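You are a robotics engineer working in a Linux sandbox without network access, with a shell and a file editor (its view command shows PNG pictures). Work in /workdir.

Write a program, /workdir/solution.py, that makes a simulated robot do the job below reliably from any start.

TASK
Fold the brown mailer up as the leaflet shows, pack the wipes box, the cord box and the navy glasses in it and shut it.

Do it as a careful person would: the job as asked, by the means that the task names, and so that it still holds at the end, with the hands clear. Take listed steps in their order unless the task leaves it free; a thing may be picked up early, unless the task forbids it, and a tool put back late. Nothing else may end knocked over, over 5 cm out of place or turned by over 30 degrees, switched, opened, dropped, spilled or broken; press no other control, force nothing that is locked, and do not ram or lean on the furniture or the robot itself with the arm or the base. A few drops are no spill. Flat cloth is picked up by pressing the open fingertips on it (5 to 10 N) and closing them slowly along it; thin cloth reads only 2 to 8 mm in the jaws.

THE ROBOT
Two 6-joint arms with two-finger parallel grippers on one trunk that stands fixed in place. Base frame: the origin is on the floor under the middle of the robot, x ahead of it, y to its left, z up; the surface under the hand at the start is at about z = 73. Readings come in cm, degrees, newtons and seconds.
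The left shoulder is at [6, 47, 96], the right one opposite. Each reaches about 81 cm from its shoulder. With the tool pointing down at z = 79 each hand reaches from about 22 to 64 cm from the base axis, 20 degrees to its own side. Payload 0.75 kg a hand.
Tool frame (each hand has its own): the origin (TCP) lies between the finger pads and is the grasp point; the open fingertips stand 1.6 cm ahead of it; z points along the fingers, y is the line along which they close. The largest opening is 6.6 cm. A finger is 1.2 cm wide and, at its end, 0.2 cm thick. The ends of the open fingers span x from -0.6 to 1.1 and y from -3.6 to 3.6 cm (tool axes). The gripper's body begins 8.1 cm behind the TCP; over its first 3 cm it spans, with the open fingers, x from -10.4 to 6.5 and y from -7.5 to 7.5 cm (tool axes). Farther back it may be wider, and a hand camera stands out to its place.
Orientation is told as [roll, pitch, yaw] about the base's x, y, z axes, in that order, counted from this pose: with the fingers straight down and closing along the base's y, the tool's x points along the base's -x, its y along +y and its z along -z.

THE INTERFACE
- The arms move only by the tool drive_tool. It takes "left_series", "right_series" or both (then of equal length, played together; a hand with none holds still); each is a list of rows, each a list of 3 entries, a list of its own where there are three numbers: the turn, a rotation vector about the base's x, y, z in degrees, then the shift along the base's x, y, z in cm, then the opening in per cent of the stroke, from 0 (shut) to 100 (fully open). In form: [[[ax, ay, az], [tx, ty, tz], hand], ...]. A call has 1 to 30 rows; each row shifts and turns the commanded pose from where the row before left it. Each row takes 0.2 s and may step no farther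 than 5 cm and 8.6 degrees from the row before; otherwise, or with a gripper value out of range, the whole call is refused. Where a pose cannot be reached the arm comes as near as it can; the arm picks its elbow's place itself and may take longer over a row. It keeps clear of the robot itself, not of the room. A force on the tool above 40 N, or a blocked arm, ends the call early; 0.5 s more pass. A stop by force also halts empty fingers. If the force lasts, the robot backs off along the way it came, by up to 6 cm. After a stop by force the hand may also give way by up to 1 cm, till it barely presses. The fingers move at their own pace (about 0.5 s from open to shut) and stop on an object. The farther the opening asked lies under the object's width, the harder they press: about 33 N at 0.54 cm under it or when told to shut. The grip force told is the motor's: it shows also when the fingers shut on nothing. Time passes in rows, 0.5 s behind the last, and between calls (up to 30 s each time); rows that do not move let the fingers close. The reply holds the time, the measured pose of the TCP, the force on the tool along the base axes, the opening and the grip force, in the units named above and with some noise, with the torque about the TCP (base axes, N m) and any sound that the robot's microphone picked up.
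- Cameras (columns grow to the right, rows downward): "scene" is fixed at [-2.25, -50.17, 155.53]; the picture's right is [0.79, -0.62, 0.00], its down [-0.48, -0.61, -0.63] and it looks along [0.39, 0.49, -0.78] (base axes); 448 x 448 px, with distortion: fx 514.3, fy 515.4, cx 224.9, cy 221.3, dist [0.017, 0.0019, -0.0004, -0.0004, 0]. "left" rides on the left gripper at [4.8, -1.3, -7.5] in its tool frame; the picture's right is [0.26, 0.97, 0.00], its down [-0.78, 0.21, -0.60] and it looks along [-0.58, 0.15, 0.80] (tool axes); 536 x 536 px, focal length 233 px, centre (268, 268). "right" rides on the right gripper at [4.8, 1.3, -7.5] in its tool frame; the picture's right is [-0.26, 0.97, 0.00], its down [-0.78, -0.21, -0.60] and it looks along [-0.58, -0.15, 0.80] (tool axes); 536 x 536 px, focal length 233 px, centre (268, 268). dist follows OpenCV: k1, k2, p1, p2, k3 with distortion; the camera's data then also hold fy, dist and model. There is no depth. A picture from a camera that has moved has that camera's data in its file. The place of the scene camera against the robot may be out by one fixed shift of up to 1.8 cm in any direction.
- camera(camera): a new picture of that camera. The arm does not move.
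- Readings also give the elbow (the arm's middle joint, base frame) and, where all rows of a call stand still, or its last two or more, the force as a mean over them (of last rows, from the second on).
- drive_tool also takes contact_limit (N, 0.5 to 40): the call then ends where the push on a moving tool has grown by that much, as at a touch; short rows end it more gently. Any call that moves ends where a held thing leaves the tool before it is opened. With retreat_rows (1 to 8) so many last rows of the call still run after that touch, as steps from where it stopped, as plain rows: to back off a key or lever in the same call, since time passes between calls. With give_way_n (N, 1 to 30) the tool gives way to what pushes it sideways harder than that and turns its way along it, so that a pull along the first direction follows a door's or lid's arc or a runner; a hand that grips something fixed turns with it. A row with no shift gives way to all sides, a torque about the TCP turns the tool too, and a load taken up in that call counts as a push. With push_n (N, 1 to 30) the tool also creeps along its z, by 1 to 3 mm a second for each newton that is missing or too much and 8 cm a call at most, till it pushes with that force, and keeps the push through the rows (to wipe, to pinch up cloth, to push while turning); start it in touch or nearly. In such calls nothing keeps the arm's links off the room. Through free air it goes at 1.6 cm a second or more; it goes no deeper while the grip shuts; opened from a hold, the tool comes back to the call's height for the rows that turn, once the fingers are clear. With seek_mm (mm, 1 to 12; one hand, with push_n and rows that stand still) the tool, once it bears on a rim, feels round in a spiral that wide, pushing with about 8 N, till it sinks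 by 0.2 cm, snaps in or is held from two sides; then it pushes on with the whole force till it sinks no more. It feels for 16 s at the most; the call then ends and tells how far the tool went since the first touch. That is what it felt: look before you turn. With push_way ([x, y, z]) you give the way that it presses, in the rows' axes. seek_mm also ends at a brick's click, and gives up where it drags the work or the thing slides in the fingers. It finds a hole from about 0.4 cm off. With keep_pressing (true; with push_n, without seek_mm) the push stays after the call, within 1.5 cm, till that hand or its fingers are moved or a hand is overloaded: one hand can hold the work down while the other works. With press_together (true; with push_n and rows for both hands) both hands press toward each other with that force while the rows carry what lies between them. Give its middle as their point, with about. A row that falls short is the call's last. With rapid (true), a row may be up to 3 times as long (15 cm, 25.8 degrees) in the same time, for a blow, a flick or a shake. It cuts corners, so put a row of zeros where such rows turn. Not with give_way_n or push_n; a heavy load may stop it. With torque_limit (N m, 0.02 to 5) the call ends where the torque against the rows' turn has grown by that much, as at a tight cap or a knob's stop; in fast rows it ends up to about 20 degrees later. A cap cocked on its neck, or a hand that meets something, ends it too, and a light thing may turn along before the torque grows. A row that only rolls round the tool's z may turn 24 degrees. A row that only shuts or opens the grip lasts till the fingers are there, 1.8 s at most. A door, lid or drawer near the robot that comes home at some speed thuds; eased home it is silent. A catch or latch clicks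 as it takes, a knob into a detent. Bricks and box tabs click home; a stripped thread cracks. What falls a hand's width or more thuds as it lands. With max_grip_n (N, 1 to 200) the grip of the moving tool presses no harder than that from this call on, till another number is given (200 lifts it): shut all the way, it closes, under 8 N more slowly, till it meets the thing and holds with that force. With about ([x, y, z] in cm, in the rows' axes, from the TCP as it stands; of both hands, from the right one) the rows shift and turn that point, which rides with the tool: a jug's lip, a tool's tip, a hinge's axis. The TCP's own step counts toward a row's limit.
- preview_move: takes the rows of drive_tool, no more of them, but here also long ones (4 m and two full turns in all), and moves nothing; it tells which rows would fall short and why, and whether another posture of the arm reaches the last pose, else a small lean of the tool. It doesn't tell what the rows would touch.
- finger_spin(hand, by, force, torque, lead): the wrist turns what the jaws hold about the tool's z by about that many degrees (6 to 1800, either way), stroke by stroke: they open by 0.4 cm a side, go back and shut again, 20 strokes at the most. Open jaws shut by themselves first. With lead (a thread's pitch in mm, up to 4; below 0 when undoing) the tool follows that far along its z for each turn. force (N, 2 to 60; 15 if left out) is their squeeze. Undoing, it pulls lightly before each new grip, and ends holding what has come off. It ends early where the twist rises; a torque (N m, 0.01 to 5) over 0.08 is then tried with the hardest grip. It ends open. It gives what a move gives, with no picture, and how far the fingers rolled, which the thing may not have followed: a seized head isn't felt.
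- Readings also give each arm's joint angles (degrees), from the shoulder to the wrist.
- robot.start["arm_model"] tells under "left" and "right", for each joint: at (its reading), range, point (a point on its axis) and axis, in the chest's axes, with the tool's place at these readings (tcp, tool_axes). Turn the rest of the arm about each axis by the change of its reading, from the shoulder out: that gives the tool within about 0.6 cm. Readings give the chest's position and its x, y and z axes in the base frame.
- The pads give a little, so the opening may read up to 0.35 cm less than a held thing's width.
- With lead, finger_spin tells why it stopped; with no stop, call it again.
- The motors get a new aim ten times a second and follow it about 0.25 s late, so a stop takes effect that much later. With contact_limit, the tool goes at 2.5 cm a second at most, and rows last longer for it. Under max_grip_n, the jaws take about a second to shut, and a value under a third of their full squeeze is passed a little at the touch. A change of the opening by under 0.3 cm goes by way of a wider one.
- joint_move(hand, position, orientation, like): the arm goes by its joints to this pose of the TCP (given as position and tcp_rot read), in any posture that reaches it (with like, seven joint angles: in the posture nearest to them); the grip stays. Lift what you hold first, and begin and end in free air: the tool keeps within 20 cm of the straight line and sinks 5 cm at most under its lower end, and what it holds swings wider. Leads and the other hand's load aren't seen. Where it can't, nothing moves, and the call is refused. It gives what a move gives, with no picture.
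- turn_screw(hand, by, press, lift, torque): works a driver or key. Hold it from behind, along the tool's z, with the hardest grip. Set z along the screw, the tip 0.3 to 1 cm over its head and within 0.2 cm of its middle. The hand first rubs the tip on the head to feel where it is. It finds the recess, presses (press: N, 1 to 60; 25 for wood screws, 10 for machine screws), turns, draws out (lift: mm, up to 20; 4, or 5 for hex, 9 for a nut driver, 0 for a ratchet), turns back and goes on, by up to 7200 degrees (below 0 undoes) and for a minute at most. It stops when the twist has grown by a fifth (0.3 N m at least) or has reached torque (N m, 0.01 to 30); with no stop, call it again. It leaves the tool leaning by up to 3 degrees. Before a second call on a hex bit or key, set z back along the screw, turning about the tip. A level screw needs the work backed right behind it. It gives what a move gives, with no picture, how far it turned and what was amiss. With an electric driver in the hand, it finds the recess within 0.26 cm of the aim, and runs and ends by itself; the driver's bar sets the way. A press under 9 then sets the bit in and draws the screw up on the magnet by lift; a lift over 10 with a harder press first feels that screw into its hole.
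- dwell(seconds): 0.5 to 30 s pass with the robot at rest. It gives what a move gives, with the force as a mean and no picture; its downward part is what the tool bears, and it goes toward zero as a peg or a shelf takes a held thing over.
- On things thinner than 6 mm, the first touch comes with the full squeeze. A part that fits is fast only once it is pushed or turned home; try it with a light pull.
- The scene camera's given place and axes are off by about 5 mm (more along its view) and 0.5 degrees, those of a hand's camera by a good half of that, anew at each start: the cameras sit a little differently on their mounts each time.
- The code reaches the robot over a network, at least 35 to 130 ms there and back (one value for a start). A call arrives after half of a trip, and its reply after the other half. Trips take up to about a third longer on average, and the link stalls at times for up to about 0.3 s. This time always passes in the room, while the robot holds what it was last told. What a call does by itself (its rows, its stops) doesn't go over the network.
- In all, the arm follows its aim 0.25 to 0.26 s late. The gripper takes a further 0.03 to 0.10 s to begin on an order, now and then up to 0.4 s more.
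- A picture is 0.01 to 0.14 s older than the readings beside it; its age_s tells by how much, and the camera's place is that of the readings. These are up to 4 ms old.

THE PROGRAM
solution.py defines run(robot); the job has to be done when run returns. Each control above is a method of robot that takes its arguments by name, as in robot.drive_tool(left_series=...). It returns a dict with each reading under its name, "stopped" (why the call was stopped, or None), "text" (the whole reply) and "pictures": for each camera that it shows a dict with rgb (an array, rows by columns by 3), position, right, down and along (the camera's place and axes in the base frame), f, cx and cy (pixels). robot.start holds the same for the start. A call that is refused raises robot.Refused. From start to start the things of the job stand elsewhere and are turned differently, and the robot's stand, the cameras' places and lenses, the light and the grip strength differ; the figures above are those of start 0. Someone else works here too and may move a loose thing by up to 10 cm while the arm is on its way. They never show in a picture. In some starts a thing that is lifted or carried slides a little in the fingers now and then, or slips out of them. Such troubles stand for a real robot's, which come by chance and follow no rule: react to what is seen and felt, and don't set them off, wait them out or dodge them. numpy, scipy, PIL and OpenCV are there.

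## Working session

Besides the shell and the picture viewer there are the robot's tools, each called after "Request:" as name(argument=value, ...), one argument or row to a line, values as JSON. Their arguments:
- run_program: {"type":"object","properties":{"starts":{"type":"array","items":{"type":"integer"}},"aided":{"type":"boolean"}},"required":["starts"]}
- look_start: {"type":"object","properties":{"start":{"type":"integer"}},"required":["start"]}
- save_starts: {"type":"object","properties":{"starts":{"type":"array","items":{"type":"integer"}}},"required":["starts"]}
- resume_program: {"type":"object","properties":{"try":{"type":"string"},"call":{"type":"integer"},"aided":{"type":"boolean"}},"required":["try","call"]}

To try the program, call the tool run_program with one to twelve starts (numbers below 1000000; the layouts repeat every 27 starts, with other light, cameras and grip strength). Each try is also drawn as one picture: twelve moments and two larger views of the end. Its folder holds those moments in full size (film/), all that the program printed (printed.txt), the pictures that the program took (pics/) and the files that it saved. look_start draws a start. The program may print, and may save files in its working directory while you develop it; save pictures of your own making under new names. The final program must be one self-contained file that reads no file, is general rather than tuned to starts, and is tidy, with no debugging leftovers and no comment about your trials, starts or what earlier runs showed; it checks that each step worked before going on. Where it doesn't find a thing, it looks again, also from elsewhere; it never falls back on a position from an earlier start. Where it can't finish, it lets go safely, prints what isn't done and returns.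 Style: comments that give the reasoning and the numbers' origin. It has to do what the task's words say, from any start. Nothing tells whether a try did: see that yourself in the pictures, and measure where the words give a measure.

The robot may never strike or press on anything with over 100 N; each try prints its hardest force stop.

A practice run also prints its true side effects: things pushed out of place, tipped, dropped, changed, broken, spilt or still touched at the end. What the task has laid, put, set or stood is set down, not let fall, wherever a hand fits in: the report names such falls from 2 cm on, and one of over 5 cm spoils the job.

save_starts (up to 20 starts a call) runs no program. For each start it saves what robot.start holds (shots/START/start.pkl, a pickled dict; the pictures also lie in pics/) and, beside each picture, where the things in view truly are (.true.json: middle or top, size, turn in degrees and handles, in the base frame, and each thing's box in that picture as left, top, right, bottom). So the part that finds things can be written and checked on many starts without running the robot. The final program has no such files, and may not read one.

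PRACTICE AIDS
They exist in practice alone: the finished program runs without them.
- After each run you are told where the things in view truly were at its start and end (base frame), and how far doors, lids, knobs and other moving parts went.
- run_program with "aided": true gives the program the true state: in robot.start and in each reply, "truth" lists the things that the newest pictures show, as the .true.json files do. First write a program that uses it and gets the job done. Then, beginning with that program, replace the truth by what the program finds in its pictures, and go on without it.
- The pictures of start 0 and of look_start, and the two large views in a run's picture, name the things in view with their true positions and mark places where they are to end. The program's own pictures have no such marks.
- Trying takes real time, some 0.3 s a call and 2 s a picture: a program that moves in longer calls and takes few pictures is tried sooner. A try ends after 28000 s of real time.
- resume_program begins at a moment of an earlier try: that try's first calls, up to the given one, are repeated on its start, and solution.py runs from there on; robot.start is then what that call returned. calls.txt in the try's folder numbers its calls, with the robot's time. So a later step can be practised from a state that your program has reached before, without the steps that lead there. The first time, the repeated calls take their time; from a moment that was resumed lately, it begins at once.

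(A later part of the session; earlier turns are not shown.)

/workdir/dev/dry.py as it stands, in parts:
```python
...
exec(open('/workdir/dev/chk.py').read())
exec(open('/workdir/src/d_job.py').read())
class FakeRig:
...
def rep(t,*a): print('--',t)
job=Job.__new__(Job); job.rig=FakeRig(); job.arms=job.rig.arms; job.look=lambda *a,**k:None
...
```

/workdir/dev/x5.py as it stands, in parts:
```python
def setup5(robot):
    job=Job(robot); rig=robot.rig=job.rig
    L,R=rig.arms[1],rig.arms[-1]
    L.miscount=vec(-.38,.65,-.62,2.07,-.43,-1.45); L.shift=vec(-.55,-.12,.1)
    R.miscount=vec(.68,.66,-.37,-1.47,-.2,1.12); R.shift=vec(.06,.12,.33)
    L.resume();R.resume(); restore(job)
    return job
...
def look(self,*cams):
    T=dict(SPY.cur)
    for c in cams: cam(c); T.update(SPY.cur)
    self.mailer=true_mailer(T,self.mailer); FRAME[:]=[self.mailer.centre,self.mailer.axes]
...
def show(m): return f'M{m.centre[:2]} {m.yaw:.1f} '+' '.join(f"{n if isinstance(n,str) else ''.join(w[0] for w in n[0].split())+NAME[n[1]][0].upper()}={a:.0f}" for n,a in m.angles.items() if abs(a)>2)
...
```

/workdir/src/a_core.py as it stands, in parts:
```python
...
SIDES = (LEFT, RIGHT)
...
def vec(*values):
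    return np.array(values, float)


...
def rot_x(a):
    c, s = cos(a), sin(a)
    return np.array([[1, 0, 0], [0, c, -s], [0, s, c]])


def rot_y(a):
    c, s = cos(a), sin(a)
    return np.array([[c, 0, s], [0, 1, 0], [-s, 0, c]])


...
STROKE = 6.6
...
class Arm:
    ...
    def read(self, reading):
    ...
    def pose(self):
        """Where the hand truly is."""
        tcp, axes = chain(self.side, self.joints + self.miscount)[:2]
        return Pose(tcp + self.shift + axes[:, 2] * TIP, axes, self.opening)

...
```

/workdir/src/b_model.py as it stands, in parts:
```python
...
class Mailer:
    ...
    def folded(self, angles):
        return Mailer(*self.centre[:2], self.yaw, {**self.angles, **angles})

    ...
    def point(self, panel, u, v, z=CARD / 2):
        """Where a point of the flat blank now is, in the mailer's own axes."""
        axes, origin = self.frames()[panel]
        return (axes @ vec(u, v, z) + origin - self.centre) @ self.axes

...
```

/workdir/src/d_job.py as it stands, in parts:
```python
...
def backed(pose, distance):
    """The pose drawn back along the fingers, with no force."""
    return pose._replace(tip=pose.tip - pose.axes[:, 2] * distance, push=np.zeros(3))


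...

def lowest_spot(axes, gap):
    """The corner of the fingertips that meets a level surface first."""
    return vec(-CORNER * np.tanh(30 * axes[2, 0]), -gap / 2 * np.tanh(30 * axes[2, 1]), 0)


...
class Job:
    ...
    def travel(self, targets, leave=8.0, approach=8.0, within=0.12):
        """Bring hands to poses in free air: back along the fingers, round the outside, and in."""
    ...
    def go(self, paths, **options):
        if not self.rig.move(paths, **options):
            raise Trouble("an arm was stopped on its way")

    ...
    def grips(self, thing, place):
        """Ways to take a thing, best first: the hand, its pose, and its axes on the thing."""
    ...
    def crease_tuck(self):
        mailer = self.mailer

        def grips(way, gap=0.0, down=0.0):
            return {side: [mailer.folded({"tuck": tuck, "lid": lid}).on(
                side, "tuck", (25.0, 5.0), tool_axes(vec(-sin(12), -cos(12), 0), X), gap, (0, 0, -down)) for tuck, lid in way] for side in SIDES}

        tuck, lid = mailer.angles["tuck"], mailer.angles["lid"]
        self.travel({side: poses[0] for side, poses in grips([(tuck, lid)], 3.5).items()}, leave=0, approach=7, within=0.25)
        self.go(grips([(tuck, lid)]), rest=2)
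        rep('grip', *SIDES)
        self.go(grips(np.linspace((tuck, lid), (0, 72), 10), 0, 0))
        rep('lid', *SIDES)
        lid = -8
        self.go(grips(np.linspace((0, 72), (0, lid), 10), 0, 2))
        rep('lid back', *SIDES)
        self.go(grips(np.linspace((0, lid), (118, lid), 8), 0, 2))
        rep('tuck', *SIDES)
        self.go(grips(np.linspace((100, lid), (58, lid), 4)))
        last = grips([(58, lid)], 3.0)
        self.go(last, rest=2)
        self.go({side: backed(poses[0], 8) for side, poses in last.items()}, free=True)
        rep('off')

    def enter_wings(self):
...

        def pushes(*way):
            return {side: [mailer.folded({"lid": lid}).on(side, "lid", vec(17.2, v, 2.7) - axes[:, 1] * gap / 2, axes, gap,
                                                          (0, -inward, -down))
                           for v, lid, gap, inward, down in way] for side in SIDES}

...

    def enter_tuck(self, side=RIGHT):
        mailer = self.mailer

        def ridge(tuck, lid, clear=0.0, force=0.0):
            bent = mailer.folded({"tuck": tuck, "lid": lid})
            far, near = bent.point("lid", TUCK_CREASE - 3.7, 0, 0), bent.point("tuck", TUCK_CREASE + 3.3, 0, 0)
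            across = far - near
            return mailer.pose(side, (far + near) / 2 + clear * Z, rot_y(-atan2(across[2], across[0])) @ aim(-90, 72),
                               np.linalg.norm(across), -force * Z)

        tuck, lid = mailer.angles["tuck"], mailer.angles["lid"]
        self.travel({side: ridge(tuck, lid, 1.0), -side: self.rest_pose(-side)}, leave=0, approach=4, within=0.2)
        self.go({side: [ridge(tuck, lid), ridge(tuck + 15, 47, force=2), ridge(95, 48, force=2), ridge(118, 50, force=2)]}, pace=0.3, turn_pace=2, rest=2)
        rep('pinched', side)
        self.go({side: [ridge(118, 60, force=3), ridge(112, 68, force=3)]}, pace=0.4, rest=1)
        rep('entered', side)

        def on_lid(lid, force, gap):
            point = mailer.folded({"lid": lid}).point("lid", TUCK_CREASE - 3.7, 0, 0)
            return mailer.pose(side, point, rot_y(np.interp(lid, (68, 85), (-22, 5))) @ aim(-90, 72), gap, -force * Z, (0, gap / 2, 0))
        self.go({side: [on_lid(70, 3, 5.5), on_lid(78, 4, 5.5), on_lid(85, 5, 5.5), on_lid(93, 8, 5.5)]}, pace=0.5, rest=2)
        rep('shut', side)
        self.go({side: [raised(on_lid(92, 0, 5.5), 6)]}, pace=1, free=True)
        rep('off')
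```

Request:
resume_program(
  try="057_start5",
  call=308,
  aided=true,
)

```text
start 5: the program ran to its end; ended at 722 s after 65 calls; force stops 0; side effects: none; picture: runs/058_start5/film.png
truly, at the start (base frame, cm): brown mailer middle [33.8, 1.3, 73.1], turned -87.0 degrees; wipes box middle [56.7, -19.9, 73.8], turned 136.0 degrees; brown mailer inside top [34.2, 1.4, 73.3], turned -87.0 degrees; cord box middle [57.9, 21.3, 73.8], turned 0.0 degrees; navy glasses middle [33.9, -26.8, 74.3], turned -11.0 degrees; brown mailer left outer wall middle [33.1, 14.3, 73.1], turned to -0.0 degrees (shut 90.0, open 0.0); brown mailer left back ear middle [41.3, 13.5, 73.1], turned to 0.0 degrees (shut 90.0, open 0.0); brown mailer left wall top middle [32.9, 17.8, 73.1], turned to -0.0 degrees (shut 90.0, open 0.0); brown mailer back wall middle [42.1, 1.8, 73.1], turned to -0.0 degrees (shut 90.0, open 0.0); brown mailer left front ear middle [25.0, 12.6, 73.1], turned to -0.0 degrees (shut 90.0, open 0.0); brown mailer front wall middle [25.5, 0.9, 73.1], turned to -0.0 degrees (shut 90.0, open 0.0); navy glasses right temple middle [33.5, -25.9, 73.8], turned to 87.6 degrees (shut 88.0, open 0.0); brown mailer left inner wall middle [32.7, 21.2, 73.1], turned to -0.0 degrees (shut 90.0, open 0.0); navy glasses left temple middle [34.5, -26.0, 73.2], turned to 85.0 degrees (shut 85.0, open 0.0); brown mailer left lid wing middle [49.6, 13.2, 73.1], turned to 0.0 degrees (shut 90.0, open 0.0); orange sunglasses middle [39.6, -44.9, 73.9], turned -87.0 degrees
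truly, at the end (base frame, cm): brown mailer middle [42.7, 4.3, 73.1], turned -80.0 degrees; wipes box middle [42.7, 0.8, 74.1], turned -168.0 degrees; cord box middle [41.1, 8.0, 74.1], turned 8.0 degrees; brown mailer left lid wing middle [42.7, 15.1, 83.5], turned to 36.0 degrees (shut 90.0, open 0.0); brown mailer right lid wing middle [46.0, -5.5, 83.4], turned to 47.8 degrees (shut 90.0, open 0.0); brown mailer left wall top middle [41.1, 13.7, 79.4], turned to 91.5 degrees (shut 90.0, open 0.0); brown mailer right wall top middle [44.4, -5.0, 79.4], turned to 93.3 degrees (shut 90.0, open 0.0); brown mailer left outer wall middle [41.0, 14.0, 76.3], turned to 89.6 degrees (shut 90.0, open 0.0); brown mailer lid middle [45.8, 4.9, 84.0], turned to 22.5 degrees (shut 90.0, open 0.0); brown mailer right outer wall middle [44.4, -5.4, 76.3], turned to 89.6 degrees (shut 90.0, open 0.0); brown mailer tuck flap middle [42.8, 4.3, 91.2], turned to -0.0 degrees (shut 90.0, open 0.0); brown mailer back wall middle [47.8, 5.2, 76.3], turned to 90.7 degrees (shut 90.0, open 0.0); brown mailer front wall middle [37.5, 3.4, 76.3], turned to 87.5 degrees (shut 90.0, open 0.0); leaflet middle [79.8, 4.0, 86.3], turned -94.0 degrees; blue tray middle [54.5, -45.0, 74.7], turned -90.0 degrees; orange sunglasses middle [39.6, -44.9, 73.9], turned -87.0 degrees
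truly, parts that move: brown mailer left outer wall turns from 90 (shut) to 0 (open) degrees: -0 at the start, -0 to 89.7 on the way, 89.6 at the end; brown mailer left back ear turns from 90 (shut) to 0 (open) degrees: 0 at the start, 0 to 89.4 on the way, 89.4 at the end; brown mailer left wall top turns from 90 (shut) to 0 (open) degrees: -0 at the start, -0 to 91.5 on the way, 91.5 at the end; brown mailer back wall turns from 90 (shut) to 0 (open) degrees: -0 at the start, -0 to 90.8 on the way, 90.7 at the end; brown mailer left front ear turns from 90 (shut) to 0 (open) degrees: -0 at the start, -0 to 89.4 on the way, 89.4 at the end; brown mailer front wall turns from 90 (shut) to 0 (open) degrees: -0 at the start, -0 to 87.6 on the way, 87.5 at the end; navy glasses right temple turns from 88 (shut) to 0 (open) degrees: 87.6 at the start, 87.5 to 87.7 on the way, 87.6 at the end; brown mailer left inner wall turns from 90 (shut) to 0 (open) degrees: -0 at the start, -0 to 101.6 on the way, 87.8 at the end
3 tf=7
345 off: | M[49.2, 2.1, 73.1] 3 t0 lfe=89 liw=90 llw=-4 low=90 lwt=89 rfe=89 riw=86 rlw=-1 row=90 rwt=93
348 M[49.17 2.1 ] 3.1 front=88 back=87 lid=29 beL=89 feL=89 oL=90 tL=89 iL=90 wL=-4 beR=90 feR=89 oR=90 tR=93 iR=86: | M[49.2, 2.1, 73.1] 3 t0 liw=90 llw=-4 low=90 lwt=89 l=29 rfe=89 riw=86 rlw=-1 row=90 rwt=93
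353 grip: l p[ 3.78 11.34 10.35] e[ 0.01 -0.25 0.01] F[-2. 1. 1.] g0.2 r p[ 3.62 -11.57 10.25] e[-0.04 0.03 -0.03] F[2. 2. 0.] g0.2 | M[49.6, 2.0, 73.2] 2 t0 liw=90 llw=-4 low=90 lwt=89 l=26 rfe=89 riw=86 rlw=-2 row=90 rwt=93
355 left: l p[ 4.04 8.39 11.18] e[ 0.21 0.19 -0.11] F[-2. 3. -1.] g0.2 r p[ 4.4 -10.12 11.18] e[ 0.24 0.03 -0.02] F[ 2. 1. -1.] g0.2 | M[47.4, 2.1, 76.0] 3 t28 liw=90 llw=99 low=90 lwt=89 l=12 rfe=89 riw=86 rlw=59 row=90 rwt=93
356 right: l p[ 4.55 10.71 10.76] e[ 0.12 0.14 -0.36] F[-1. 0. -0.] g0.2 r p[ 3.63 -7.98 11.32] e[-0.19 0.21 0.03] F[-4. -3. -0.] g0.2 | M[47.1, 2.2, 75.9] 2 t28 liw=90 llw=51 low=90 lwt=89 l=12 rfe=89 riw=86 rlw=97 row=90 rwt=93
359 off: | M[50.6, 2.4, 73.1] 4 t0 liw=90 llw=38 low=90 lwt=89 l=20 rfe=89 riw=86 rlw=37 row=90 rwt=93
362 M[50.6 2.4] 4.1 front=88 back=87 lid=20 beL=89 feL=89 oL=90 tL=89 iL=90 wL=38 beR=90 feR=89 oR=90 tR=93 iR=86 wR=37: | M[50.6, 2.4, 73.1] 4 t0 lfe=89 liw=90 llw=38 low=90 lwt=89 l=20 riw=86 rlw=37 row=90 rwt=93
366 in: l p[ 1.77 5.51 13.45] e[-0.62 -0.94 0.27] F[-2. 1. 1.] g6.0 r p[ 1.83 -5.61 13.6 ] e[-0.56 0.85 0.42] F[-3. -2. -1.] g6.0 | M[47.7, 4.1, 73.1] 11 t0 bw=91 llw=39 lwt=89 l=20 rfe=89 riw=86 rlw=64 row=90 rwt=93
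367 0: l p[-0.05 6.18 11.11] e[-0.8 -0.27 -1.04] F[ 3. -1. -0.] g6.0 r p[-0.14 -6. 10.96] e[-0.89 0.46 -1.19] F[ 3. 1. -1.] g6.0 | M[45.5, 4.2, 73.1] 13 t0 bw=91 llw=38 lwt=89 l=21 rfe=89 riw=86 rlw=55 row=90 rwt=93
368 22: l p[ 1.36 5.98 12.33] e[-0.85 -0.47 -0.77] F[-3. 1. 0.] g6.0 r p[ 1.41 -5.9 12.28] e[-0.8 0.56 -0.81] F[-4. -1. 0.] g6.0 | M[45.3, 4.2, 73.1] 13 t0 bw=91 llw=38 lwt=89 l=21 rfe=89 riw=86 rlw=48 row=90 rwt=93
369 down: l p[-1.58 6.07 9.74] e[-0.64 -0.38 -0.39] F[ 1. -1. -2.] g6.0 r p[-1.57 -5.99 9.79] e[-0.63 0.47 -0.35] F[ 4. 1. -0.] g6.0 | M[42.8, 4.4, 73.1] 10 t0 bw=91 llw=36 lwt=92 l=23 riw=86 rlw=48 row=90 rwt=93
370 off: | M[42.7, 4.3, 73.1] 10 t0 lfe=89 liw=88 llw=36 low=90 lwt=92 l=22 riw=86 rlw=48 row=90 rwt=93
373 M[42.7 4.34] 10.0 front=88 back=91 lid=22 beL=89 feL=89 oL=90 tL=92 iL=88 wL=36 beR=90 feR=89 oR=90 tR=93 iR=86 wR=48: | M[42.7, 4.3, 73.1] 10 t0 bw=91 fw=88 llw=36 low=90 lwt=92 l=22 rlw=48 row=90 rwt=93
```

```bash
cd /workdir; ./p 60 | sed -E 's/ (lbe|lfe|rbe|rfe|liw|riw|low|row|lwt|rwt)=[0-9]+//g' | head -24; rm -f out/m.png; python3 dev/mont.py l -14: 5 340
```

```text
317 down: r p[ -7.34 -27.88 0.87] e[0. 0. 0.] F[-0. -1. 1.] g6.6 | M[35.8, 1.9, 73.1] 4 t0 llw=-1
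318 grip: r p[ -7.19 -27.81 0.86] e[ 0.12 0.07 -0.04] F[-1. -0. 0.] g4.42 | M[35.8, 1.9, 73.1] 4 t0 llw=-1
319 up: r p[ -7.13 -27.96 7.95] e[ 0.18 -0.08 0.05] F[-0. -1. -1.] g4.42 | M[35.8, 1.9, 73.1] 4 t0 llw=-1
327 set: r p[ 0.29 -3.4 2.96] e[-0.1 -0.2 -0.14] F[1. 1. 0.] g4.4 | M[35.8, 1.9, 73.1] 4 t0 bw=87 fw=88 l=-16
331 off: r p[-1.64 -3.22 9.45] e[0. 0. 0.] F[ 3. 2. -1.] g5.4 | M[35.8, 1.9, 73.1] 4 t0 bw=87 fw=88 l=-16
{'name': 'navy glasses', 'centre': [36.3, 1.7, 76.2], 'size': [13.7, 4.7, 1.6], 'yaw': 93.0, 'tilt': 5, 'foot_top_z': [74.8, 77.6]}
335 M[35.8 1.9] 4.1 front=88 back=87 lid=-16 beL=89 feL=89 oL=90 tL=78 iL=102 beR=89 feR=89 oR=90 tR=91 iR=88: | M[35.8, 1.9, 73.1] 4 t0 llw=-1
339 grip: l p[ 9.91 4.94 19.59] e[ 0.02 -0.06 0.34] F[-2. 1. 1.] g0.2 r p[ 9.9 -5.02 19.16] e[ 0.02 -0.02 -0.09] F[-0. 0. -2.] g0.2 | M[36.3, 1.7, 73.4] 4 t2 bw=87 llw=-1 l=-16
340 lid: l p[-7.56 4.71 11.78] e[-0.39 -0.29 0.48] F[-1. -1. 3.] g0.2 r p[-7.15 -5.21 11.67] e[ 0.02 -0.21 0.37] F[3. 3. 2.] g0.2 | M[35.6, 1.5, 73.1] 3 t0 fw=88 llw=-17 l=64 rlw=-8 
341 lid back: l p[ 7.99 4.87 19.84] e[-0.07 -0.13 0.09] F[-3. -0. 1.] g0.2 r p[ 8.08 -5.2 19.6 ] e[ 0.02 -0.2 -0.14] F[-1. -0. -1.] g0.2 | M[35.0, 1.2, 76.0] 4 t25 llw=-4 l=17
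342 tuck: l p[ 3.75 4.87 15.02] e[-0.2 -0.13 -0.15] F[-2. -1. 2.] g0.2 r p[ 3.94 -5.16 15.08] e[-0.01 -0.16 -0.09] F[-1. -0. 1.] g0.2 | M[56.9, 2.5, 83.8] 2 t71 llw=-4 l=27 rl
345 off: | M[49.2, 2.1, 73.1] 3 t0 llw=-4 rlw=-1
348 M[49.17 2.1 ] 3.1 front=88 back=87 lid=29 beL=89 feL=89 oL=90 tL=89 iL=90 wL=-4 beR=90 feR=89 oR=90 tR=93 iR=86: | M[49.2, 2.1, 73.1] 3 t0 llw=-4 l=29 rlw=-1
353 grip: l p[ 3.78 11.34 10.35] e[ 0.01 -0.25 0.01] F[-2. 1. 1.] g0.2 r p[ 3.62 -11.57 10.25] e[-0.04 0.03 -0.03] F[2. 2. 0.] g0.2 | M[49.6, 2.0, 73.2] 2 t0 llw=-4 l=26 rlw=-
355 left: l p[ 4.04 8.39 11.18] e[ 0.21 0.19 -0.11] F[-2. 3. -1.] g0.2 r p[ 4.4 -10.12 11.18] e[ 0.24 0.03 -0.02] F[ 2. 1. -1.] g0.2 | M[47.4, 2.1, 76.0] 3 t28 llw=99 l=12 rlw
356 right: l p[ 4.55 10.71 10.76] e[ 0.12 0.14 -0.36] F[-1. 0. -0.] g0.2 r p[ 3.63 -7.98 11.32] e[-0.19 0.21 0.03] F[-4. -3. -0.] g0.2 | M[47.1, 2.2, 75.9] 2 t28 llw=51 l=12 r
359 off: | M[50.6, 2.4, 73.1] 4 t0 llw=38 l=20 rlw=37
362 M[50.6 2.4] 4.1 front=88 back=87 lid=20 beL=89 feL=89 oL=90 tL=89 iL=90 wL=38 beR=90 feR=89 oR=90 tR=93 iR=86 wR=37: | M[50.6, 2.4, 73.1] 4 t0 llw=38 l=20 rlw=37 rw
366 in: l p[ 1.77 5.51 13.45] e[-0.62 -0.94 0.27] F[-2. 1. 1.] g6.0 r p[ 1.83 -5.61 13.6 ] e[-0.56 0.85 0.42] F[-3. -2. -1.] g6.0 | M[47.7, 4.1, 73.1] 11 t0 bw=91 llw=39 l=20 rlw=64 
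367 0: l p[-0.05 6.18 11.11] e[-0.8 -0.27 -1.04] F[ 3. -1. -0.] g6.0 r p[-0.14 -6. 10.96] e[-0.89 0.46 -1.19] F[ 3. 1. -1.] g6.0 | M[45.5, 4.2, 73.1] 13 t0 bw=91 llw=38 l=21 rlw=55 r
368 22: l p[ 1.36 5.98 12.33] e[-0.85 -0.47 -0.77] F[-3. 1. 0.] g6.0 r p[ 1.41 -5.9 12.28] e[-0.8 0.56 -0.81] F[-4. -1. 0.] g6.0 | M[45.3, 4.2, 73.1] 13 t0 bw=91 llw=38 l=21 rlw=48 r
369 down: l p[-1.58 6.07 9.74] e[-0.64 -0.38 -0.39] F[ 1. -1. -2.] g6.0 r p[-1.57 -5.99 9.79] e[-0.63 0.47 -0.35] F[ 4. 1. -0.] g6.0 | M[42.8, 4.4, 73.1] 10 t0 bw=91 llw=36 l=23 rlw=48 rwt=
370 off: | M[42.7, 4.3, 73.1] 10 t0 llw=36 l=22 rlw=48
373 M[42.7 4.34] 10.0 front=88 back=91 lid=22 beL=89 feL=89 oL=90 tL=92 iL=88 wL=36 beR=90 feR=89 oR=90 tR=93 iR=86 wR=48: | M[42.7, 4.3, 73.1] 10 t0 bw=91 fw=88 llw=36 l=22 rlw=48
runs/058_start5 14
```

```bash
cd /workdir
cat dev/chk.py | sed -n 1,66p
```

```text
import sys,glob,itertools
exec(''.join(open(f).read() for f in sorted(glob.glob('/workdir/src/[ab]_*.py'))))
from scipy.spatial import ConvexHull, cKDTree
np.set_printoptions(precision=1,suppress=True,linewidth=200)
def bx(x,y,z): return np.array(list(itertools.product(x,y,z)),float)
def parts(side,gap):
    o=gap/2; P={}
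    for s in(1,-1):
        P['fin%+d'%s]=np.vstack([bx((-.55,.55),(s*o,s*(o+.2)),(1.6,)),bx((-1.7,1.6),(s*(o+.3),s*(o+2.1)),(-2.4,)),bx((-2.6,2.7),(s*(o+.6),s*(o+2.85)),(-5,)),bx((-2.8,2.7),(s*(o+.7),s*(o+2.85)),(-7.7,))])
    P['rail']=bx((-3,3),(-7.5,7.5),(-7.9,-12))
    P['block']=bx((-10.8,-5.5),(-2.1,2.1),(-9,-14.5)); P['stalk']=bx((-6,-3),(-1.5,1.5),(-11,-14))
    y=-1.3*side; P['cam']=bx((3,6.6),(y-.9,y+.9),(-7.1,-9.5)); P['wrist']=bx((-3.2,3),(-3,3),(-12,-22))
    return P
_c={}
def hull(V):
    Hh=ConvexHull(V); pts=[]
    for s in Hh.simplices:
        a,b,c=V[s]; n=int(max(np.linalg.norm(a-b),np.linalg.norm(a-c),np.linalg.norm(b-c))/.5)+1
        pts+=[a+(b-a)*i/n+(c-a)*j/n for i in range(n+1) for j in range(n+1-i)]
    pts=np.array(pts); _,i=np.unique(np.round(pts/.3),axis=0,return_index=True)
    return np.vstack([V,pts[i]])
def cloud(side,pose):
    k=(side,round(pose.gap*2)/2)
    if k not in _c:
        P=parts(*k); c=[hull(v) for v in P.values()]
        _c[k]=np.vstack(c)-Z*TIP,np.concatenate([[n]*len(x) for n,x in zip(P,c)])
    pts,lab=_c[k]; lab=np.where(pts[:,2]>-1.5,'tip',lab); pts=pts@pose.axes.T+pose.tip
    q=solve_joints(side,pose.tip-pose.axes[:,2]*TIP,pose.axes)
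    t,_,o,a=chain(side,q); e,w=o[2],o[3]; n1=a[1]; n2=np.cross(a[3],n1)
    fa=np.array([e+(w-e)*t+3.2*(n1*np.cos(k)+n2*np.sin(k)) for t in np.linspace(0,1.05,22) for k in np.arange(0,6.28,.52)])
    return np.vstack([pts,fa]),np.r_[lab,['fore']*len(fa)],q
def pdist(pts,m):
    out={}
    for n,(A_,o) in m.frames().items():
        l=(pts-o)@A_; O=PANELS[n].outline; E=np.roll(O,-1,0)-O; N=np.c_[E[:,1],-E[:,0]]/np.linalg.norm(E,axis=1)[:,None]
        d=((l[:,None,:2]-O)*N).sum(2).max(1); z=abs(l[:,2]-.15)-.15
        out[n]=np.where(z<.2,np.where(d<0,np.where(z<0,d,z),np.hypot(d,np.maximum(z,0))),np.hypot(np.maximum(d,0),z))
    return out
def chk(tag,m,poses,lim=1.2):
    C={s:cloud(s,p) for s,p in poses.items()}; o=f'{tag}:'
    for s,(pts,lab,q) in C.items():
        o+=f' [{NAME[s][0]} q{q.round().astype(int)}'+('!!' if ((q<JOINT_LOW+2)|(q>JOINT_HIGH-2)).any() or q[4]<14 else '')
        D=pdist(pts,m); D['table']=pts[:,2]-73
        d=np.c_[pts[:,0]-17.6,np.maximum(pts[:,2]-83.3,77.3-pts[:,2])]; D['slab']=np.linalg.norm(np.maximum(d,0),axis=1)+np.minimum(d.max(1),0)
        for n,d in D.items():
            for l in set(lab[d<lim])-{'tip'}: o+=f" {l}/{n if isinstance(n,str) else n[0]}={d[lab==l].min():.1f}" if not(l.startswith('fin') and d[lab==l].min()>.1) else ''
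        o+=']'
    if len(C)==2:
        d,i=cKDTree(C[1][0]).query(C[-1][0]); j=d.argmin(); o+=f' hands {d[j]:.1f} {C[1][1][i[j]]}/{C[-1][1][j]}'
    print(' '.join(o.split()))
def clear(m,s,pose,skip=()):
    pts,lab,q=cloud(s,pose); k=~np.isin(lab,['tip','fin+1','fin-1']); pts=pts[k][::3]
    D=pdist(pts,m); d=np.c_[pts[:,0]-17.6,np.maximum(pts[:,2]-83.3,77.3-pts[:,2])]
    return min(min(v.min() for n,v in D.items() if n not in skip),(pts[:,2]-73).min(),(np.linalg.norm(np.maximum(d,0),axis=1)+np.minimum(d.max(1),0)).min()),q
def search(ways,hds,dips,rolls,side=1,top=8,skip=(),other=None):
    res=[]; tree=cKDTree(cloud(-side,other)[0]) if other else None
    for o in itertools.product(hds,dips,rolls):
        worst=9; qs=[]
        for m,f in ways:
            p=f(aim(*o)); c,q=clear(m,side,p,skip); qs.append(q.round().astype(int))
            if tree: c=min(c,tree.query(cloud(side,p)[0][::5])[0].min())
            worst=min(worst,c,(q[4]-10)/5,((q-JOINT_LOW).min())/4,((JOINT_HIGH-q).min())/4)
            if worst<-.5: break
        if np.ptp(np.array(qs)[:,5])>150: worst=-1
        res.append((round(worst,1),o,qs[0],qs[-1]))
    for r in sorted(res,key=lambda r:-r[0])[:top]: print(*r)
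```

```bash
cd /workdir; python3 dev/dry.py "
arm=job.arms[1]
for xc in (34,37,41):
  for lid in (22,):
    for dl in (15,25,35,45,55,65):
      for hint in (Y,-Y):
        m=Mailer(xc,0,0,{'front':88,'back':87,'lid':lid,'tuck':54,**EARS(90),**SIDEW(90)})
        o=[];deck=9;sl=99
        for w in (0,20,40,60,80,100):
            p=m.folded({('wing',1):w}).on(1,('wing',1),(15.7,11.6),tool_axes(vec(-sin(dl),-cos(dl),0),hint),0)
            q=arm.joints_for(p); o.append('%4.0f/%3.0f/%4.0f'%tuple(q[3:])); deck=min(deck,deck_distance(hand_points(1,p))); sl=min(sl,arm.slack(p))
        if hint is Y or dl==45: print(xc,lid,dl,*o,'deck %.1f sl %.0f'%(deck,sl))
"
```

```text
34 22 15 -114/ 66/ 179 -148/ 75/-166  176/ 86/-165  141/ 88/-168  113/ 88/-163   93/ 93/-154 deck -5.5 sl -4
34 22 25 -114/ 53/ 175 -152/ 60/-168  171/ 70/-164  137/ 74/-163  109/ 77/-158   88/ 84/-151 deck -1.8 sl -0
34 22 35 -111/ 40/ 168 -156/ 43/-169  165/ 53/-160  132/ 60/-157  104/ 66/-152   83/ 75/-147 deck 0.9 sl 6
34 22 45 -102/ 26/ 155 -161/ 26/-169  155/ 36/-151  122/ 46/-145   96/ 55/-142   77/ 66/-140 deck 2.5 sl 6
34 22 45 -102/ 26/ -25 -161/ 26/  11  155/ 36/  29  122/ 46/  35   96/ 55/  38   77/ 66/  40 deck -1.5 sl 12
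34 22 55  -72/ 16/ 122 -172/  9/-161  131/ 22/-128  105/ 35/-127   85/ 47/-129   69/ 59/-132 deck 3.8 sl -5
34 22 65  -17/ 16/  64   37/  8/ -12   80/ 17/ -78   77/ 30/ -98   68/ 41/-111   58/ 52/-120 deck 5.1 sl -6
37 22 15 -110/ 65/ 175 -144/ 72/-169 -179/ 83/-166  146/ 86/-167  118/ 86/-162   96/ 91/-153 deck -2.8 sl -4
37 22 25 -109/ 53/ 170 -147/ 57/-171  176/ 67/-164  142/ 72/-163  114/ 75/-158   91/ 82/-150 deck -1.5 sl -1
37 22 35 -105/ 40/ 163 -150/ 41/-173  170/ 50/-161  136/ 57/-156  108/ 64/-151   86/ 73/-145 deck 1.6 sl 2
37 22 45  -94/ 27/ 148 -152/ 25/-175  160/ 33/-153  126/ 43/-145   99/ 53/-141   79/ 64/-138 deck 4.3 sl -0
37 22 45  -94/ 27/ -32 -152/ 25/   5  160/ 33/  27  126/ 43/  35   99/ 53/  39   79/ 64/  42 deck 1.5 sl 11
37 22 55  -65/ 18/ 117 -150/  8/-180  135/ 19/-129  107/ 32/-125   86/ 44/-126   70/ 57/-129 deck 6.1 sl -6
37 22 65  -20/ 19/  69   19/  9/   9   75/ 15/ -70   76/ 27/ -94   68/ 39/-107   58/ 51/-117 deck 7.0 sl -5
41 22 15 -105/ 64/ 169 -139/ 68/-174 -173/ 78/-167  153/ 82/-166  123/ 83/-161  100/ 88/-151 deck 0.9 sl 1
41 22 25 -103/ 53/ 164 -141/ 54/-176 -178/ 62/-166  148/ 68/-162  119/ 72/-156   95/ 79/-148 deck 0.8 sl -3
41 22 35  -97/ 41/ 155 -142/ 39/-179  177/ 46/-163  142/ 54/-156  112/ 60/-149   89/ 70/-143 deck 2.4 sl -4
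41 22 45  -84/ 30/ 140 -139/ 23/ 175  167/ 29/-156  131/ 39/-144  103/ 50/-139   81/ 61/-135 deck 5.5 sl 0
41 22 45  -84/ 30/ -40 -139/ 23/  -5  167/ 29/  24  131/ 39/  36  103/ 50/  41   81/ 61/  45 deck 5.4 sl 8
41 22 55  -58/ 22/ 111 -115/  8/ 148  140/ 15/-130  109/ 28/-122   88/ 41/-123   71/ 54/-125 deck 8.1 sl -6
41 22 65  -21/ 23/  73    2/ 11/  30   64/ 13/ -54   73/ 25/ -86   67/ 37/-101   58/ 49/-112 deck 9.0 sl -3
```

```bash
cd /workdir; for r in 054 055 056; do echo == $r; cat runs/${r}_start5/printed.txt | sed -E 's/ (lbe|lfe|rbe|rfe|liw|riw|low|row|lwt|rwt|beL|feL|oL|tL|iL|beR|feR|oR|tR|iR)=[0-9]+//g' | cut -c1-230 | tail -12; done
```

```text
== 054
282 grip: l p[ 6.95 11.64 10.58] e[0.14 0.05 0.11] F[ 2. -0. 3.] g0.2 r p[ 6.72 -11.6 10.37] e[-0.04 0. -0.12] F[-0. -0. -0.] g0.2 | M[36.1, 1.8, 73.3] 3 t1 l=-15 rlw=-1
283 left: l p[ 4.15 8.17 11.55] e[ 0.12 -0.03 0.19] F[-1. 2. 2.] g0.2 r p[ 4.44 -10.16 11.38] e[ 0.08 -0.01 0.13] F[-2. -1. -0.] g0.2 | M[36.3, 1.7, 73.4] 4 t1 llw=100 l=-14 rlw=59 tf=54
284 right: l p[ 4.83 10.58 11.36] e[0.19 0.02 0.2 ] F[ 2. -1. -0.] g0.2 r p[ 3.88 -8.07 11.47] e[-0.16 0.12 0.12] F[-3. -2. -0.] g0.2 | M[36.2, 1.8, 73.4] 3 t1 llw=51 l=-14 rlw=98 tf=54
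287 off: | M[36.2, 2.0, 73.1] 3 t0 llw=49 l=-14 rlw=48 tf=54
290 M[36.17 2. ] 2.8 front=88 back=87 lid=-14 tuck=54 wL=49 wR=48: | M[36.2, 2.0, 73.1] 3 t0 llw=49 l=-14 rlw=48 tf=54
294 in: l p[ 4.09 8.77 13.01] e[-0.03 0.04 -0.09] F[ 2. 2. -1.] g0.0 r p[ 3.92 -8.74 13.14] e[-0.2 -0. 0.04] F[ 0. -1. -2.] g0.0 | M[32.3, 1.9, 73.2] 2 t0 llw=49 l=-14 rlw=48 tf=54
295 15: l p[ 1.81 8.75 12.24] e[0.17 0.11 0.11] F[ 2. 1. -0.] g0.0 r p[ 1.8 -8.73 12.25] e[ 0.16 -0.09 0.13] F[ 2. -2. -0.] g0.0 | M[30.3, 1.7, 73.1] 2 t0 llw=49 l=-16 rlw=48 tf=54
296 down: l p[-1.49 8.43 8.79] e[-0.28 -0.22 -0.01] F[-0. -0. 1.] g0.0 r p[-1.53 -8.36 8.98] e[-0.32 0.29 0.18] F[1. 0. 1.] g0.0 | M[27.8, 1.9, 73.1] 4 t0 llw=49 l=-18 rlw=48
297 off: | M[27.7, 1.9, 73.1] 4 t0 llw=49 rlw=48
300 M[27.73 1.87] 3.8 front=88 back=87 lid=-14 tuck=54 wL=49 wR=48: | M[27.7, 1.9, 73.1] 4 t0 llw=49 rlw=48
  # 302 ['right hand out of reach, approached as far as the arm can: row 2 (row 2: joint 2 at its end (1 is at the shoulder); short by 0.9 cm and 3.0 degrees)']
302 ABORT an arm was stopped on its way: l p[-2.05 22.69 17.51] e[-0.05 1.69 2.51] F[ 2. -1. -0.] g5.9 r p[ 7.05 -6.9 16.12] e[0. 0. 0.] F[-3. -4. 1.] g5.65 | M[27.4, 4.9, 73.1] 10 t0 bw=88 llw=49 l=-18 rlw=48 tf=54
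== 055
293 in: l p[ 6.78 6.53 13.96] e[0.02 0.07 0.22] F[-3. 3. 1.] g6.05 r p[ 6.93 -6.4 13.82] e[0.17 0.05 0.08] F[-4. -4. 0.] g6.0 | M[35.4, 2.1, 73.2] 2 t1 bw=87 llw=102 l=-16 rlw=100 tf=54
294 0: l p[ 4.49 6.83 13.01] e[-0.34 0.38 -0.81] F[ 2. -0. -2.] g5.97 r p[ 4.67 -6.71 12.79] e[-0.16 -0.25 -1.04] F[3. 1. 0.] g6.0 | M[34.5, 1.9, 73.3] 3 t2 llw=96 l=-10 rlw=95 tf=54
295 22: l p[ 1.96 6.8 12.49] e[-0.25 0.34 -0.61] F[ 1. 1. -1.] g5.97 r p[ 2.32 -6.81 12.39] e[ 0.11 -0.35 -0.71] F[ 3. -1. 0.] g6.0 | M[33.9, 1.8, 73.1] 4 t0 llw=94 l=7 rlw=96 tf=54
296 down: l p[-0.85 6.63 10.2 ] e[-0.03 0.18 -0.15] F[2. 0. 3.] g6.0 r p[-0.68 -6.71 10.12] e[ 0.14 -0.25 -0.23] F[ 3. -1. -0.] g6.0 | M[33.8, 1.8, 73.2] 3 t0 llw=94 l=39 rlw=100
297 off: | M[30.9, 1.9, 73.1] 3 t0 llw=70 rlw=57
300 M[30.9 1.9] 2.9 front=88 back=87 lid=13 tuck=54 wL=70 wR=57: | M[30.9, 1.9, 73.1] 3 t0 llw=70 l=13 rlw=57
== 056
293 in: l p[ 6.78 6.53 13.96] e[0.02 0.07 0.22] F[-3. 3. 1.] g6.05 r p[ 6.93 -6.4 13.82] e[0.17 0.05 0.08] F[-4. -4. 0.] g6.0 | M[35.4, 2.1, 73.2] 2 t1 bw=87 llw=102 l=-16 rlw=100 tf=54
294 0: l p[ 4.49 6.83 13.01] e[-0.34 0.38 -0.81] F[ 2. -0. -2.] g5.97 r p[ 4.67 -6.71 12.79] e[-0.16 -0.25 -1.04] F[3. 1. 0.] g6.0 | M[34.5, 1.9, 73.3] 3 t2 llw=96 l=-10 rlw=95 tf=54
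295 22: l p[ 1.99 6.81 12.46] e[-0.22 0.36 -0.63] F[ 1. 0. -1.] g5.97 r p[ 2.31 -6.82 12.41] e[ 0.09 -0.37 -0.68] F[ 3. -1. 0.] g6.0 | M[33.9, 1.8, 73.1] 4 t0 llw=94 l=8 rlw=96 tf=54
296 down: l p[-0.83 6.63 10.24] e[-0.01 0.17 -0.11] F[1. 1. 3.] g5.97 r p[-0.64 -6.73 10.14] e[ 0.17 -0.27 -0.22] F[ 3. -0. -0.] g6.0 | M[33.9, 1.8, 73.2] 3 t0 llw=94 l=38 rlw=100
  # 297 ['left hand out of reach, approached as far as the arm can: row 9 (row 9: joint 4 at its end (1 is at the shoulder); short by 0.3 cm and 2.0 degrees)']
297 ABORT an arm was stopped on its way: l p[-1.7 9.41 8.26] e[0. 0. 0.] F[1. 0. 1.] g5.95 r p[-1.62 -9.31 7.95] e[ 0.1 -0.45 -0.27] F[ 1. -1. 1.] g5.97 | M[26.3, 1.8, 73.1] 0 t0 llw=69 l=13 rlw=57
```

```bash
cd /workdir; python3 - <<'E'
s=open('src/d_job.py').read()
s=s.replace('''        self.go(grips(np.linspace((tuck, lid), (0, 72), 10), 0, 0))
        rep('lid', *SIDES)
        lid = -8
        self.go(grips(np.linspace((0, 72), (0, lid), 10), 0, 2))
        rep('lid back', *SIDES)
        self.go(grips(np.linspace((0, lid), (118, lid), 8), 0, 2))
''','''        self.go(grips(np.linspace((tuck, lid), (118, lid), 8), 0, 2))
''')
a=s.index('        def pushes(*way):'); b=s.index('    def enter_tuck')
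s=s[:a]+'''        def corner(v, lid, slid, inward=0.0, down=0.0, gap=6.0, roll=0.0):
            bent = mailer.folded({"lid": lid})
            fold = rot_y(-bent.angles["back"] - lid)
            far = bent.point("lid", *(vec(17.2, v, 2.7 + slid / 4) - axes[:, 1] * gap)) - slid * X
            turned = rot_x(roll) @ rot_y(max(lid - 50, 0)) @ fold @ axes
            return {side: mailer.pose(side, far, turned, gap, (0, -inward, -down), (0, -gap / 2, 0)) for side in SIDES}

        lid = mailer.angles["lid"]
        self.travel(corner(13, lid, 0, gap=STROKE), leave=0, approach=4, within=0.2)
        self.go(joined(corner(11.4, lid, 0, gap=STROKE), corner(10.6, lid, 0), corner(8.4, lid, 0.8, 3)), pace=0.4, rest=1)
        rep('in', *SIDES)
        self.go(joined(corner(8.4, lid, 0.8, 3, 4), corner(8.4, lid + 15, 1.3, 3, 4)), pace=0.4, rest=1)
        rep('0', *SIDES)
        self.go(corner(8.4, 22, 1.6, 3, 4), pace=0.4, rest=1)
        rep('22', *SIDES)
        self.go(joined(corner(8.4, 38, 1.6, 3, 4), corner(8.4, 52, 1.6, 3, 2)), pace=0.5, rest=1)
        rep('down', *SIDES)
        self.go(corner(8.4, 68, 1.6, 0, 2, roll=22), pace=0.4, turn_pace=3, rest=1)
        rep('far', *SIDES)
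        self.go(corner(8.4, 22, 1.6, roll=22), pace=0.6, turn_pace=4)
        rep('back', *SIDES)
        self.go({side: backed(arm.goal, 5) for side, arm in self.arms.items()}, free=True)
        rep('off')

'''+s[b:]
s=s.replace('''def lowest_spot(''','''def joined(*stages):
    """Paths for both hands from stages that each hold a pose for both."""
    return {side: [stage[side] for stage in stages] for side in SIDES}


def lowest_spot(''')
open('src/d_job.py','w').write(s)
E
python3 dev/dry.py "start(Mailer(36,2,3,{'front':88,'back':87,'lid':-14,'tuck':54,('wing',1):49,('wing',-1):49,**EARS(90),**SIDEW(90)})); job.enter_wings()" | cut -c1-200 | tail -16;  python3 dev/dry.py "start(Mailer(34.4,2,3,{'front':88,'back':87,'lid':42,'tuck':54,('wing',1):89,('wing',-1):89,**EARS(90),**SIDEW(90)})); job.enter_tuck()" | cut -c1-200
```

```text
[ 5.4 6.7 13.8]: [l q[-27 40 84 -62 72 -36] fin-1/lid=0.0 fin-1/tuck=-0.9 fin+1/wing=-2.2] [r q[31 48 67 59 78 43] fin+1/lid=0.0 fin+1/tuck=-0.9 fin-1/wing=-2.2] hands 8.5 tip/tip
-- in
[ 5.4 6.7 13.8]: [l q[-27 40 84 -62 72 -36] fin-1/lid=0.0 fin-1/tuck=-0.9 fin+1/wing=-2.2] [r q[31 48 67 59 78 43] fin+1/lid=0.0 fin+1/tuck=-0.9 fin-1/wing=-2.2] hands 8.5 tip/tip
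[ 2.8 6.6 13.8]: [l q[-31 30 98 -63 57 -23] fin-1/tuck=-2.4 fin+1/wing=-0.3] [r q[34 37 85 59 62 29] fin+1/tuck=-2.4 fin-1/wing=-0.3] hands 8.5 tip/tip
-- 0
[-0.1 6.5 13. ]: [l q[-38 20 115 -75 36 0]] [r q[ 40 27 104 68 40 6]] hands 8.5 tip/tip
-- 22
[-1.8 6.4 11.7]: [l q[ -44 18 125 -107 22 40]] [r q[ 46 23 115 93 25 -28]] hands 8.5 tip/tip
[-2.9 6.3 10.3]: [l q[ -50 19 131 -152 24 88]] [r q[ 50 23 122 135 22 -76]] hands 8.5 tip/tip
-- down
[-4.4 6.9 9.1]: [l q[-57 17 122 19 9 -81]!!] [r q[ 57 22 114 2 11 56]!!] hands 8.5 fin-1/fin+1
-- far
[-0.1 7.1 13.8]: [l q[-44 20 102 -26 43 -50]] [r q[46 27 90 25 49 49]] hands 7.5 rail/rail
-- back
[-0.2 9.2 18.4]: [l q[-42 14 102 -24 50 -52]] [r q[44 21 91 23 55 50]] hands 11.7 rail/rail
-- off
[ -0.9 -21.1 15. ]: [l q[-29 -3 133 -41 37 -37]] [r q[ 32 5 123 39 41 36]] hands 36.6 tip/tip
[ -0.9 -21.1 15. ]: [l q[-29 -3 133 -41 37 -37]] [r q[ 32 5 123 39 41 36]] hands 36.6 tip/tip
[ -0.8 -22.1 13. ]: [l q[-28 -6 133 -38 41 -39]] [r q[ 27 16 114 39 58 -25]] hands 38.4 tip/fin+1
[ 0.5 -1.2 17.2]: [l q[-26 -9 132 -36 45 -41]] [r q[ 48 49 46 31 90 -43]] hands 16.0 rail/block
[-1.2 -0.1 13.8]: [l q[-29 -3 133 -41 37 -37]] [r q[ 50 50 51 31 84 -44]] hands 12.4 rail/block
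[-1.2 -0.1 12.8]: [l q[-29 -3 133 -41 37 -37]] [r q[ 50 50 52 31 83 -45]] hands 12.4 fin-1/block
[-1.6 -0.1 11.8]: [l q[-29 -3 133 -41 37 -37]] [r q[ 53 43 66 24 68 -46] fin+1/tuck=-2.1] hands 11.7 fin-1/block
[-1.3 -0.1 11. ]: [l q[-29 -3 133 -41 37 -37]] [r q[ 57 37 76 14 54 -43] fin+1/tuck=-2.5] hands 11.6 fin-1/block
[-0.9 -0. 10.5]: [l q[-29 -3 133 -41 37 -37]] [r q[ 60 34 83 1 42 -35] fin-1/lid=-2.8 fin+1/tuck=-2.5] hands 11.6 fin-1/block
-- pinched
[-1.5 -0.1 9.3]: [l q[-29 -3 133 -41 37 -37]] [r q[ 65 33 90 -17 32 -19] fin-1/lid=-2.8 fin-1/tuck=-0.1 cam/tuck=0.7 fin+1/tuck=-0.6] hands 12.0 fin-1/block
[-2. -0.1 8.3]: [l q[-29 -3 133 -41 37 -37]] [r q[ 67 33 94 -32 28 -5] fin-1/lid=-1.7 fin-1/tuck=-1.5 rail/tuck=1.0 cam/tuck=-0.2] hands 12.6 fin-1/block
-- entered
[-2.8 -0.1 8.1]: [l q[-29 -3 133 -41 37 -37]] [r q[ 65 33 92 -14 31 -20] fin-1/lid=-2.3 fin-1/tuck=-0.8 cam/tuck=0.1] hands 12.3 fin-1/block
[-3.3 -0.2 7.9]: [l q[-29 -3 133 -41 37 -37]] [r q[ 61 36 85 7 41 -37] fin-1/lid=-3.2 fin-1/tuck=0.0 cam/tuck=0.2] hands 11.6 fin-1/block
[-3.4 -0.2 7.7]: [l q[-29 -3 133 -41 37 -37]] [r q[ 57 40 78 18 51 -45] fin-1/lid=-4.2 cam/tuck=0.1 fin+1/tuck=-0.3] hands 11.4 fin-1/block
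[-3.5 -0.2 6.8]: [l q[-29 -3 133 -41 37 -37]] [r q[ 57 40 79 19 50 -46] rail/lid=0.5 fin-1/lid=-4.5 rail/tuck=0.4 cam/tuck=-2.5 fin+1/tuck=-0.3] hands 11.4 fin-1/block
-- shut
[-3.5 -0.2 12.9]: [l q[-29 -3 133 -41 37 -37]] [r q[ 57 35 76 17 58 -42] fin-1/lid=-0.4] hands 11.8 fin-1/block
-- off
```

```bash
cd /workdir; sed -i 's/rot_y(max(lid - 50, 0))/rot_y(max(lid - 33, 0))/' src/d_job.py; python3 dev/dry.py "start(Mailer(36,2,3,{'front':88,'back':87,'lid':-14,'tuck':54,('wing',1):49,('wing',-1):49,**EARS(90),**SIDEW(90)})); job.enter_wings()" | cut -c1-200 | tail -11; cat > dev/e36.py <<'E'
def main(robot):
    self=job=setup5(robot); job.look()
    for f in job.crease_tuck,job.crease_wings,job.enter_wings:
        f(); job.look('left','right','scene'); rep(show(job.mailer))
    if job.mailer.angles['lid']>28: job.enter_tuck(); job.look('left','right','scene'); rep(show(job.mailer))
E
./mk e36 58 335
```

```text
[-0.1 6.5 13. ]: [l q[-38 20 115 -75 36 0]] [r q[ 40 27 104 68 40 6]] hands 8.5 tip/tip
-- 22
[-1.9 6.4 11.8]: [l q[-43 18 123 -96 25 27]] [r q[ 45 23 113 84 28 -17]] hands 8.5 tip/tip
[-3.6 6.3 10.3]: [l q[ -45 19 126 -106 25 36]] [r q[ 46 24 116 93 27 -25]] hands 8.5 tip/tip
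-- down
[-5.1 6.9 9.2]: [l q[-53 18 116 -22 22 -51]] [r q[ 54 23 107 23 27 46]] hands 7.8 rail/rail
-- far
[-0.1 7.1 13.8]: [l q[-44 20 102 -26 43 -50]] [r q[46 27 90 25 49 49]] hands 7.5 rail/rail
-- back
[-0.2 9.2 18.4]: [l q[-42 14 102 -24 50 -52]] [r q[44 21 91 23 55 50]] hands 11.7 rail/rail
-- off
```

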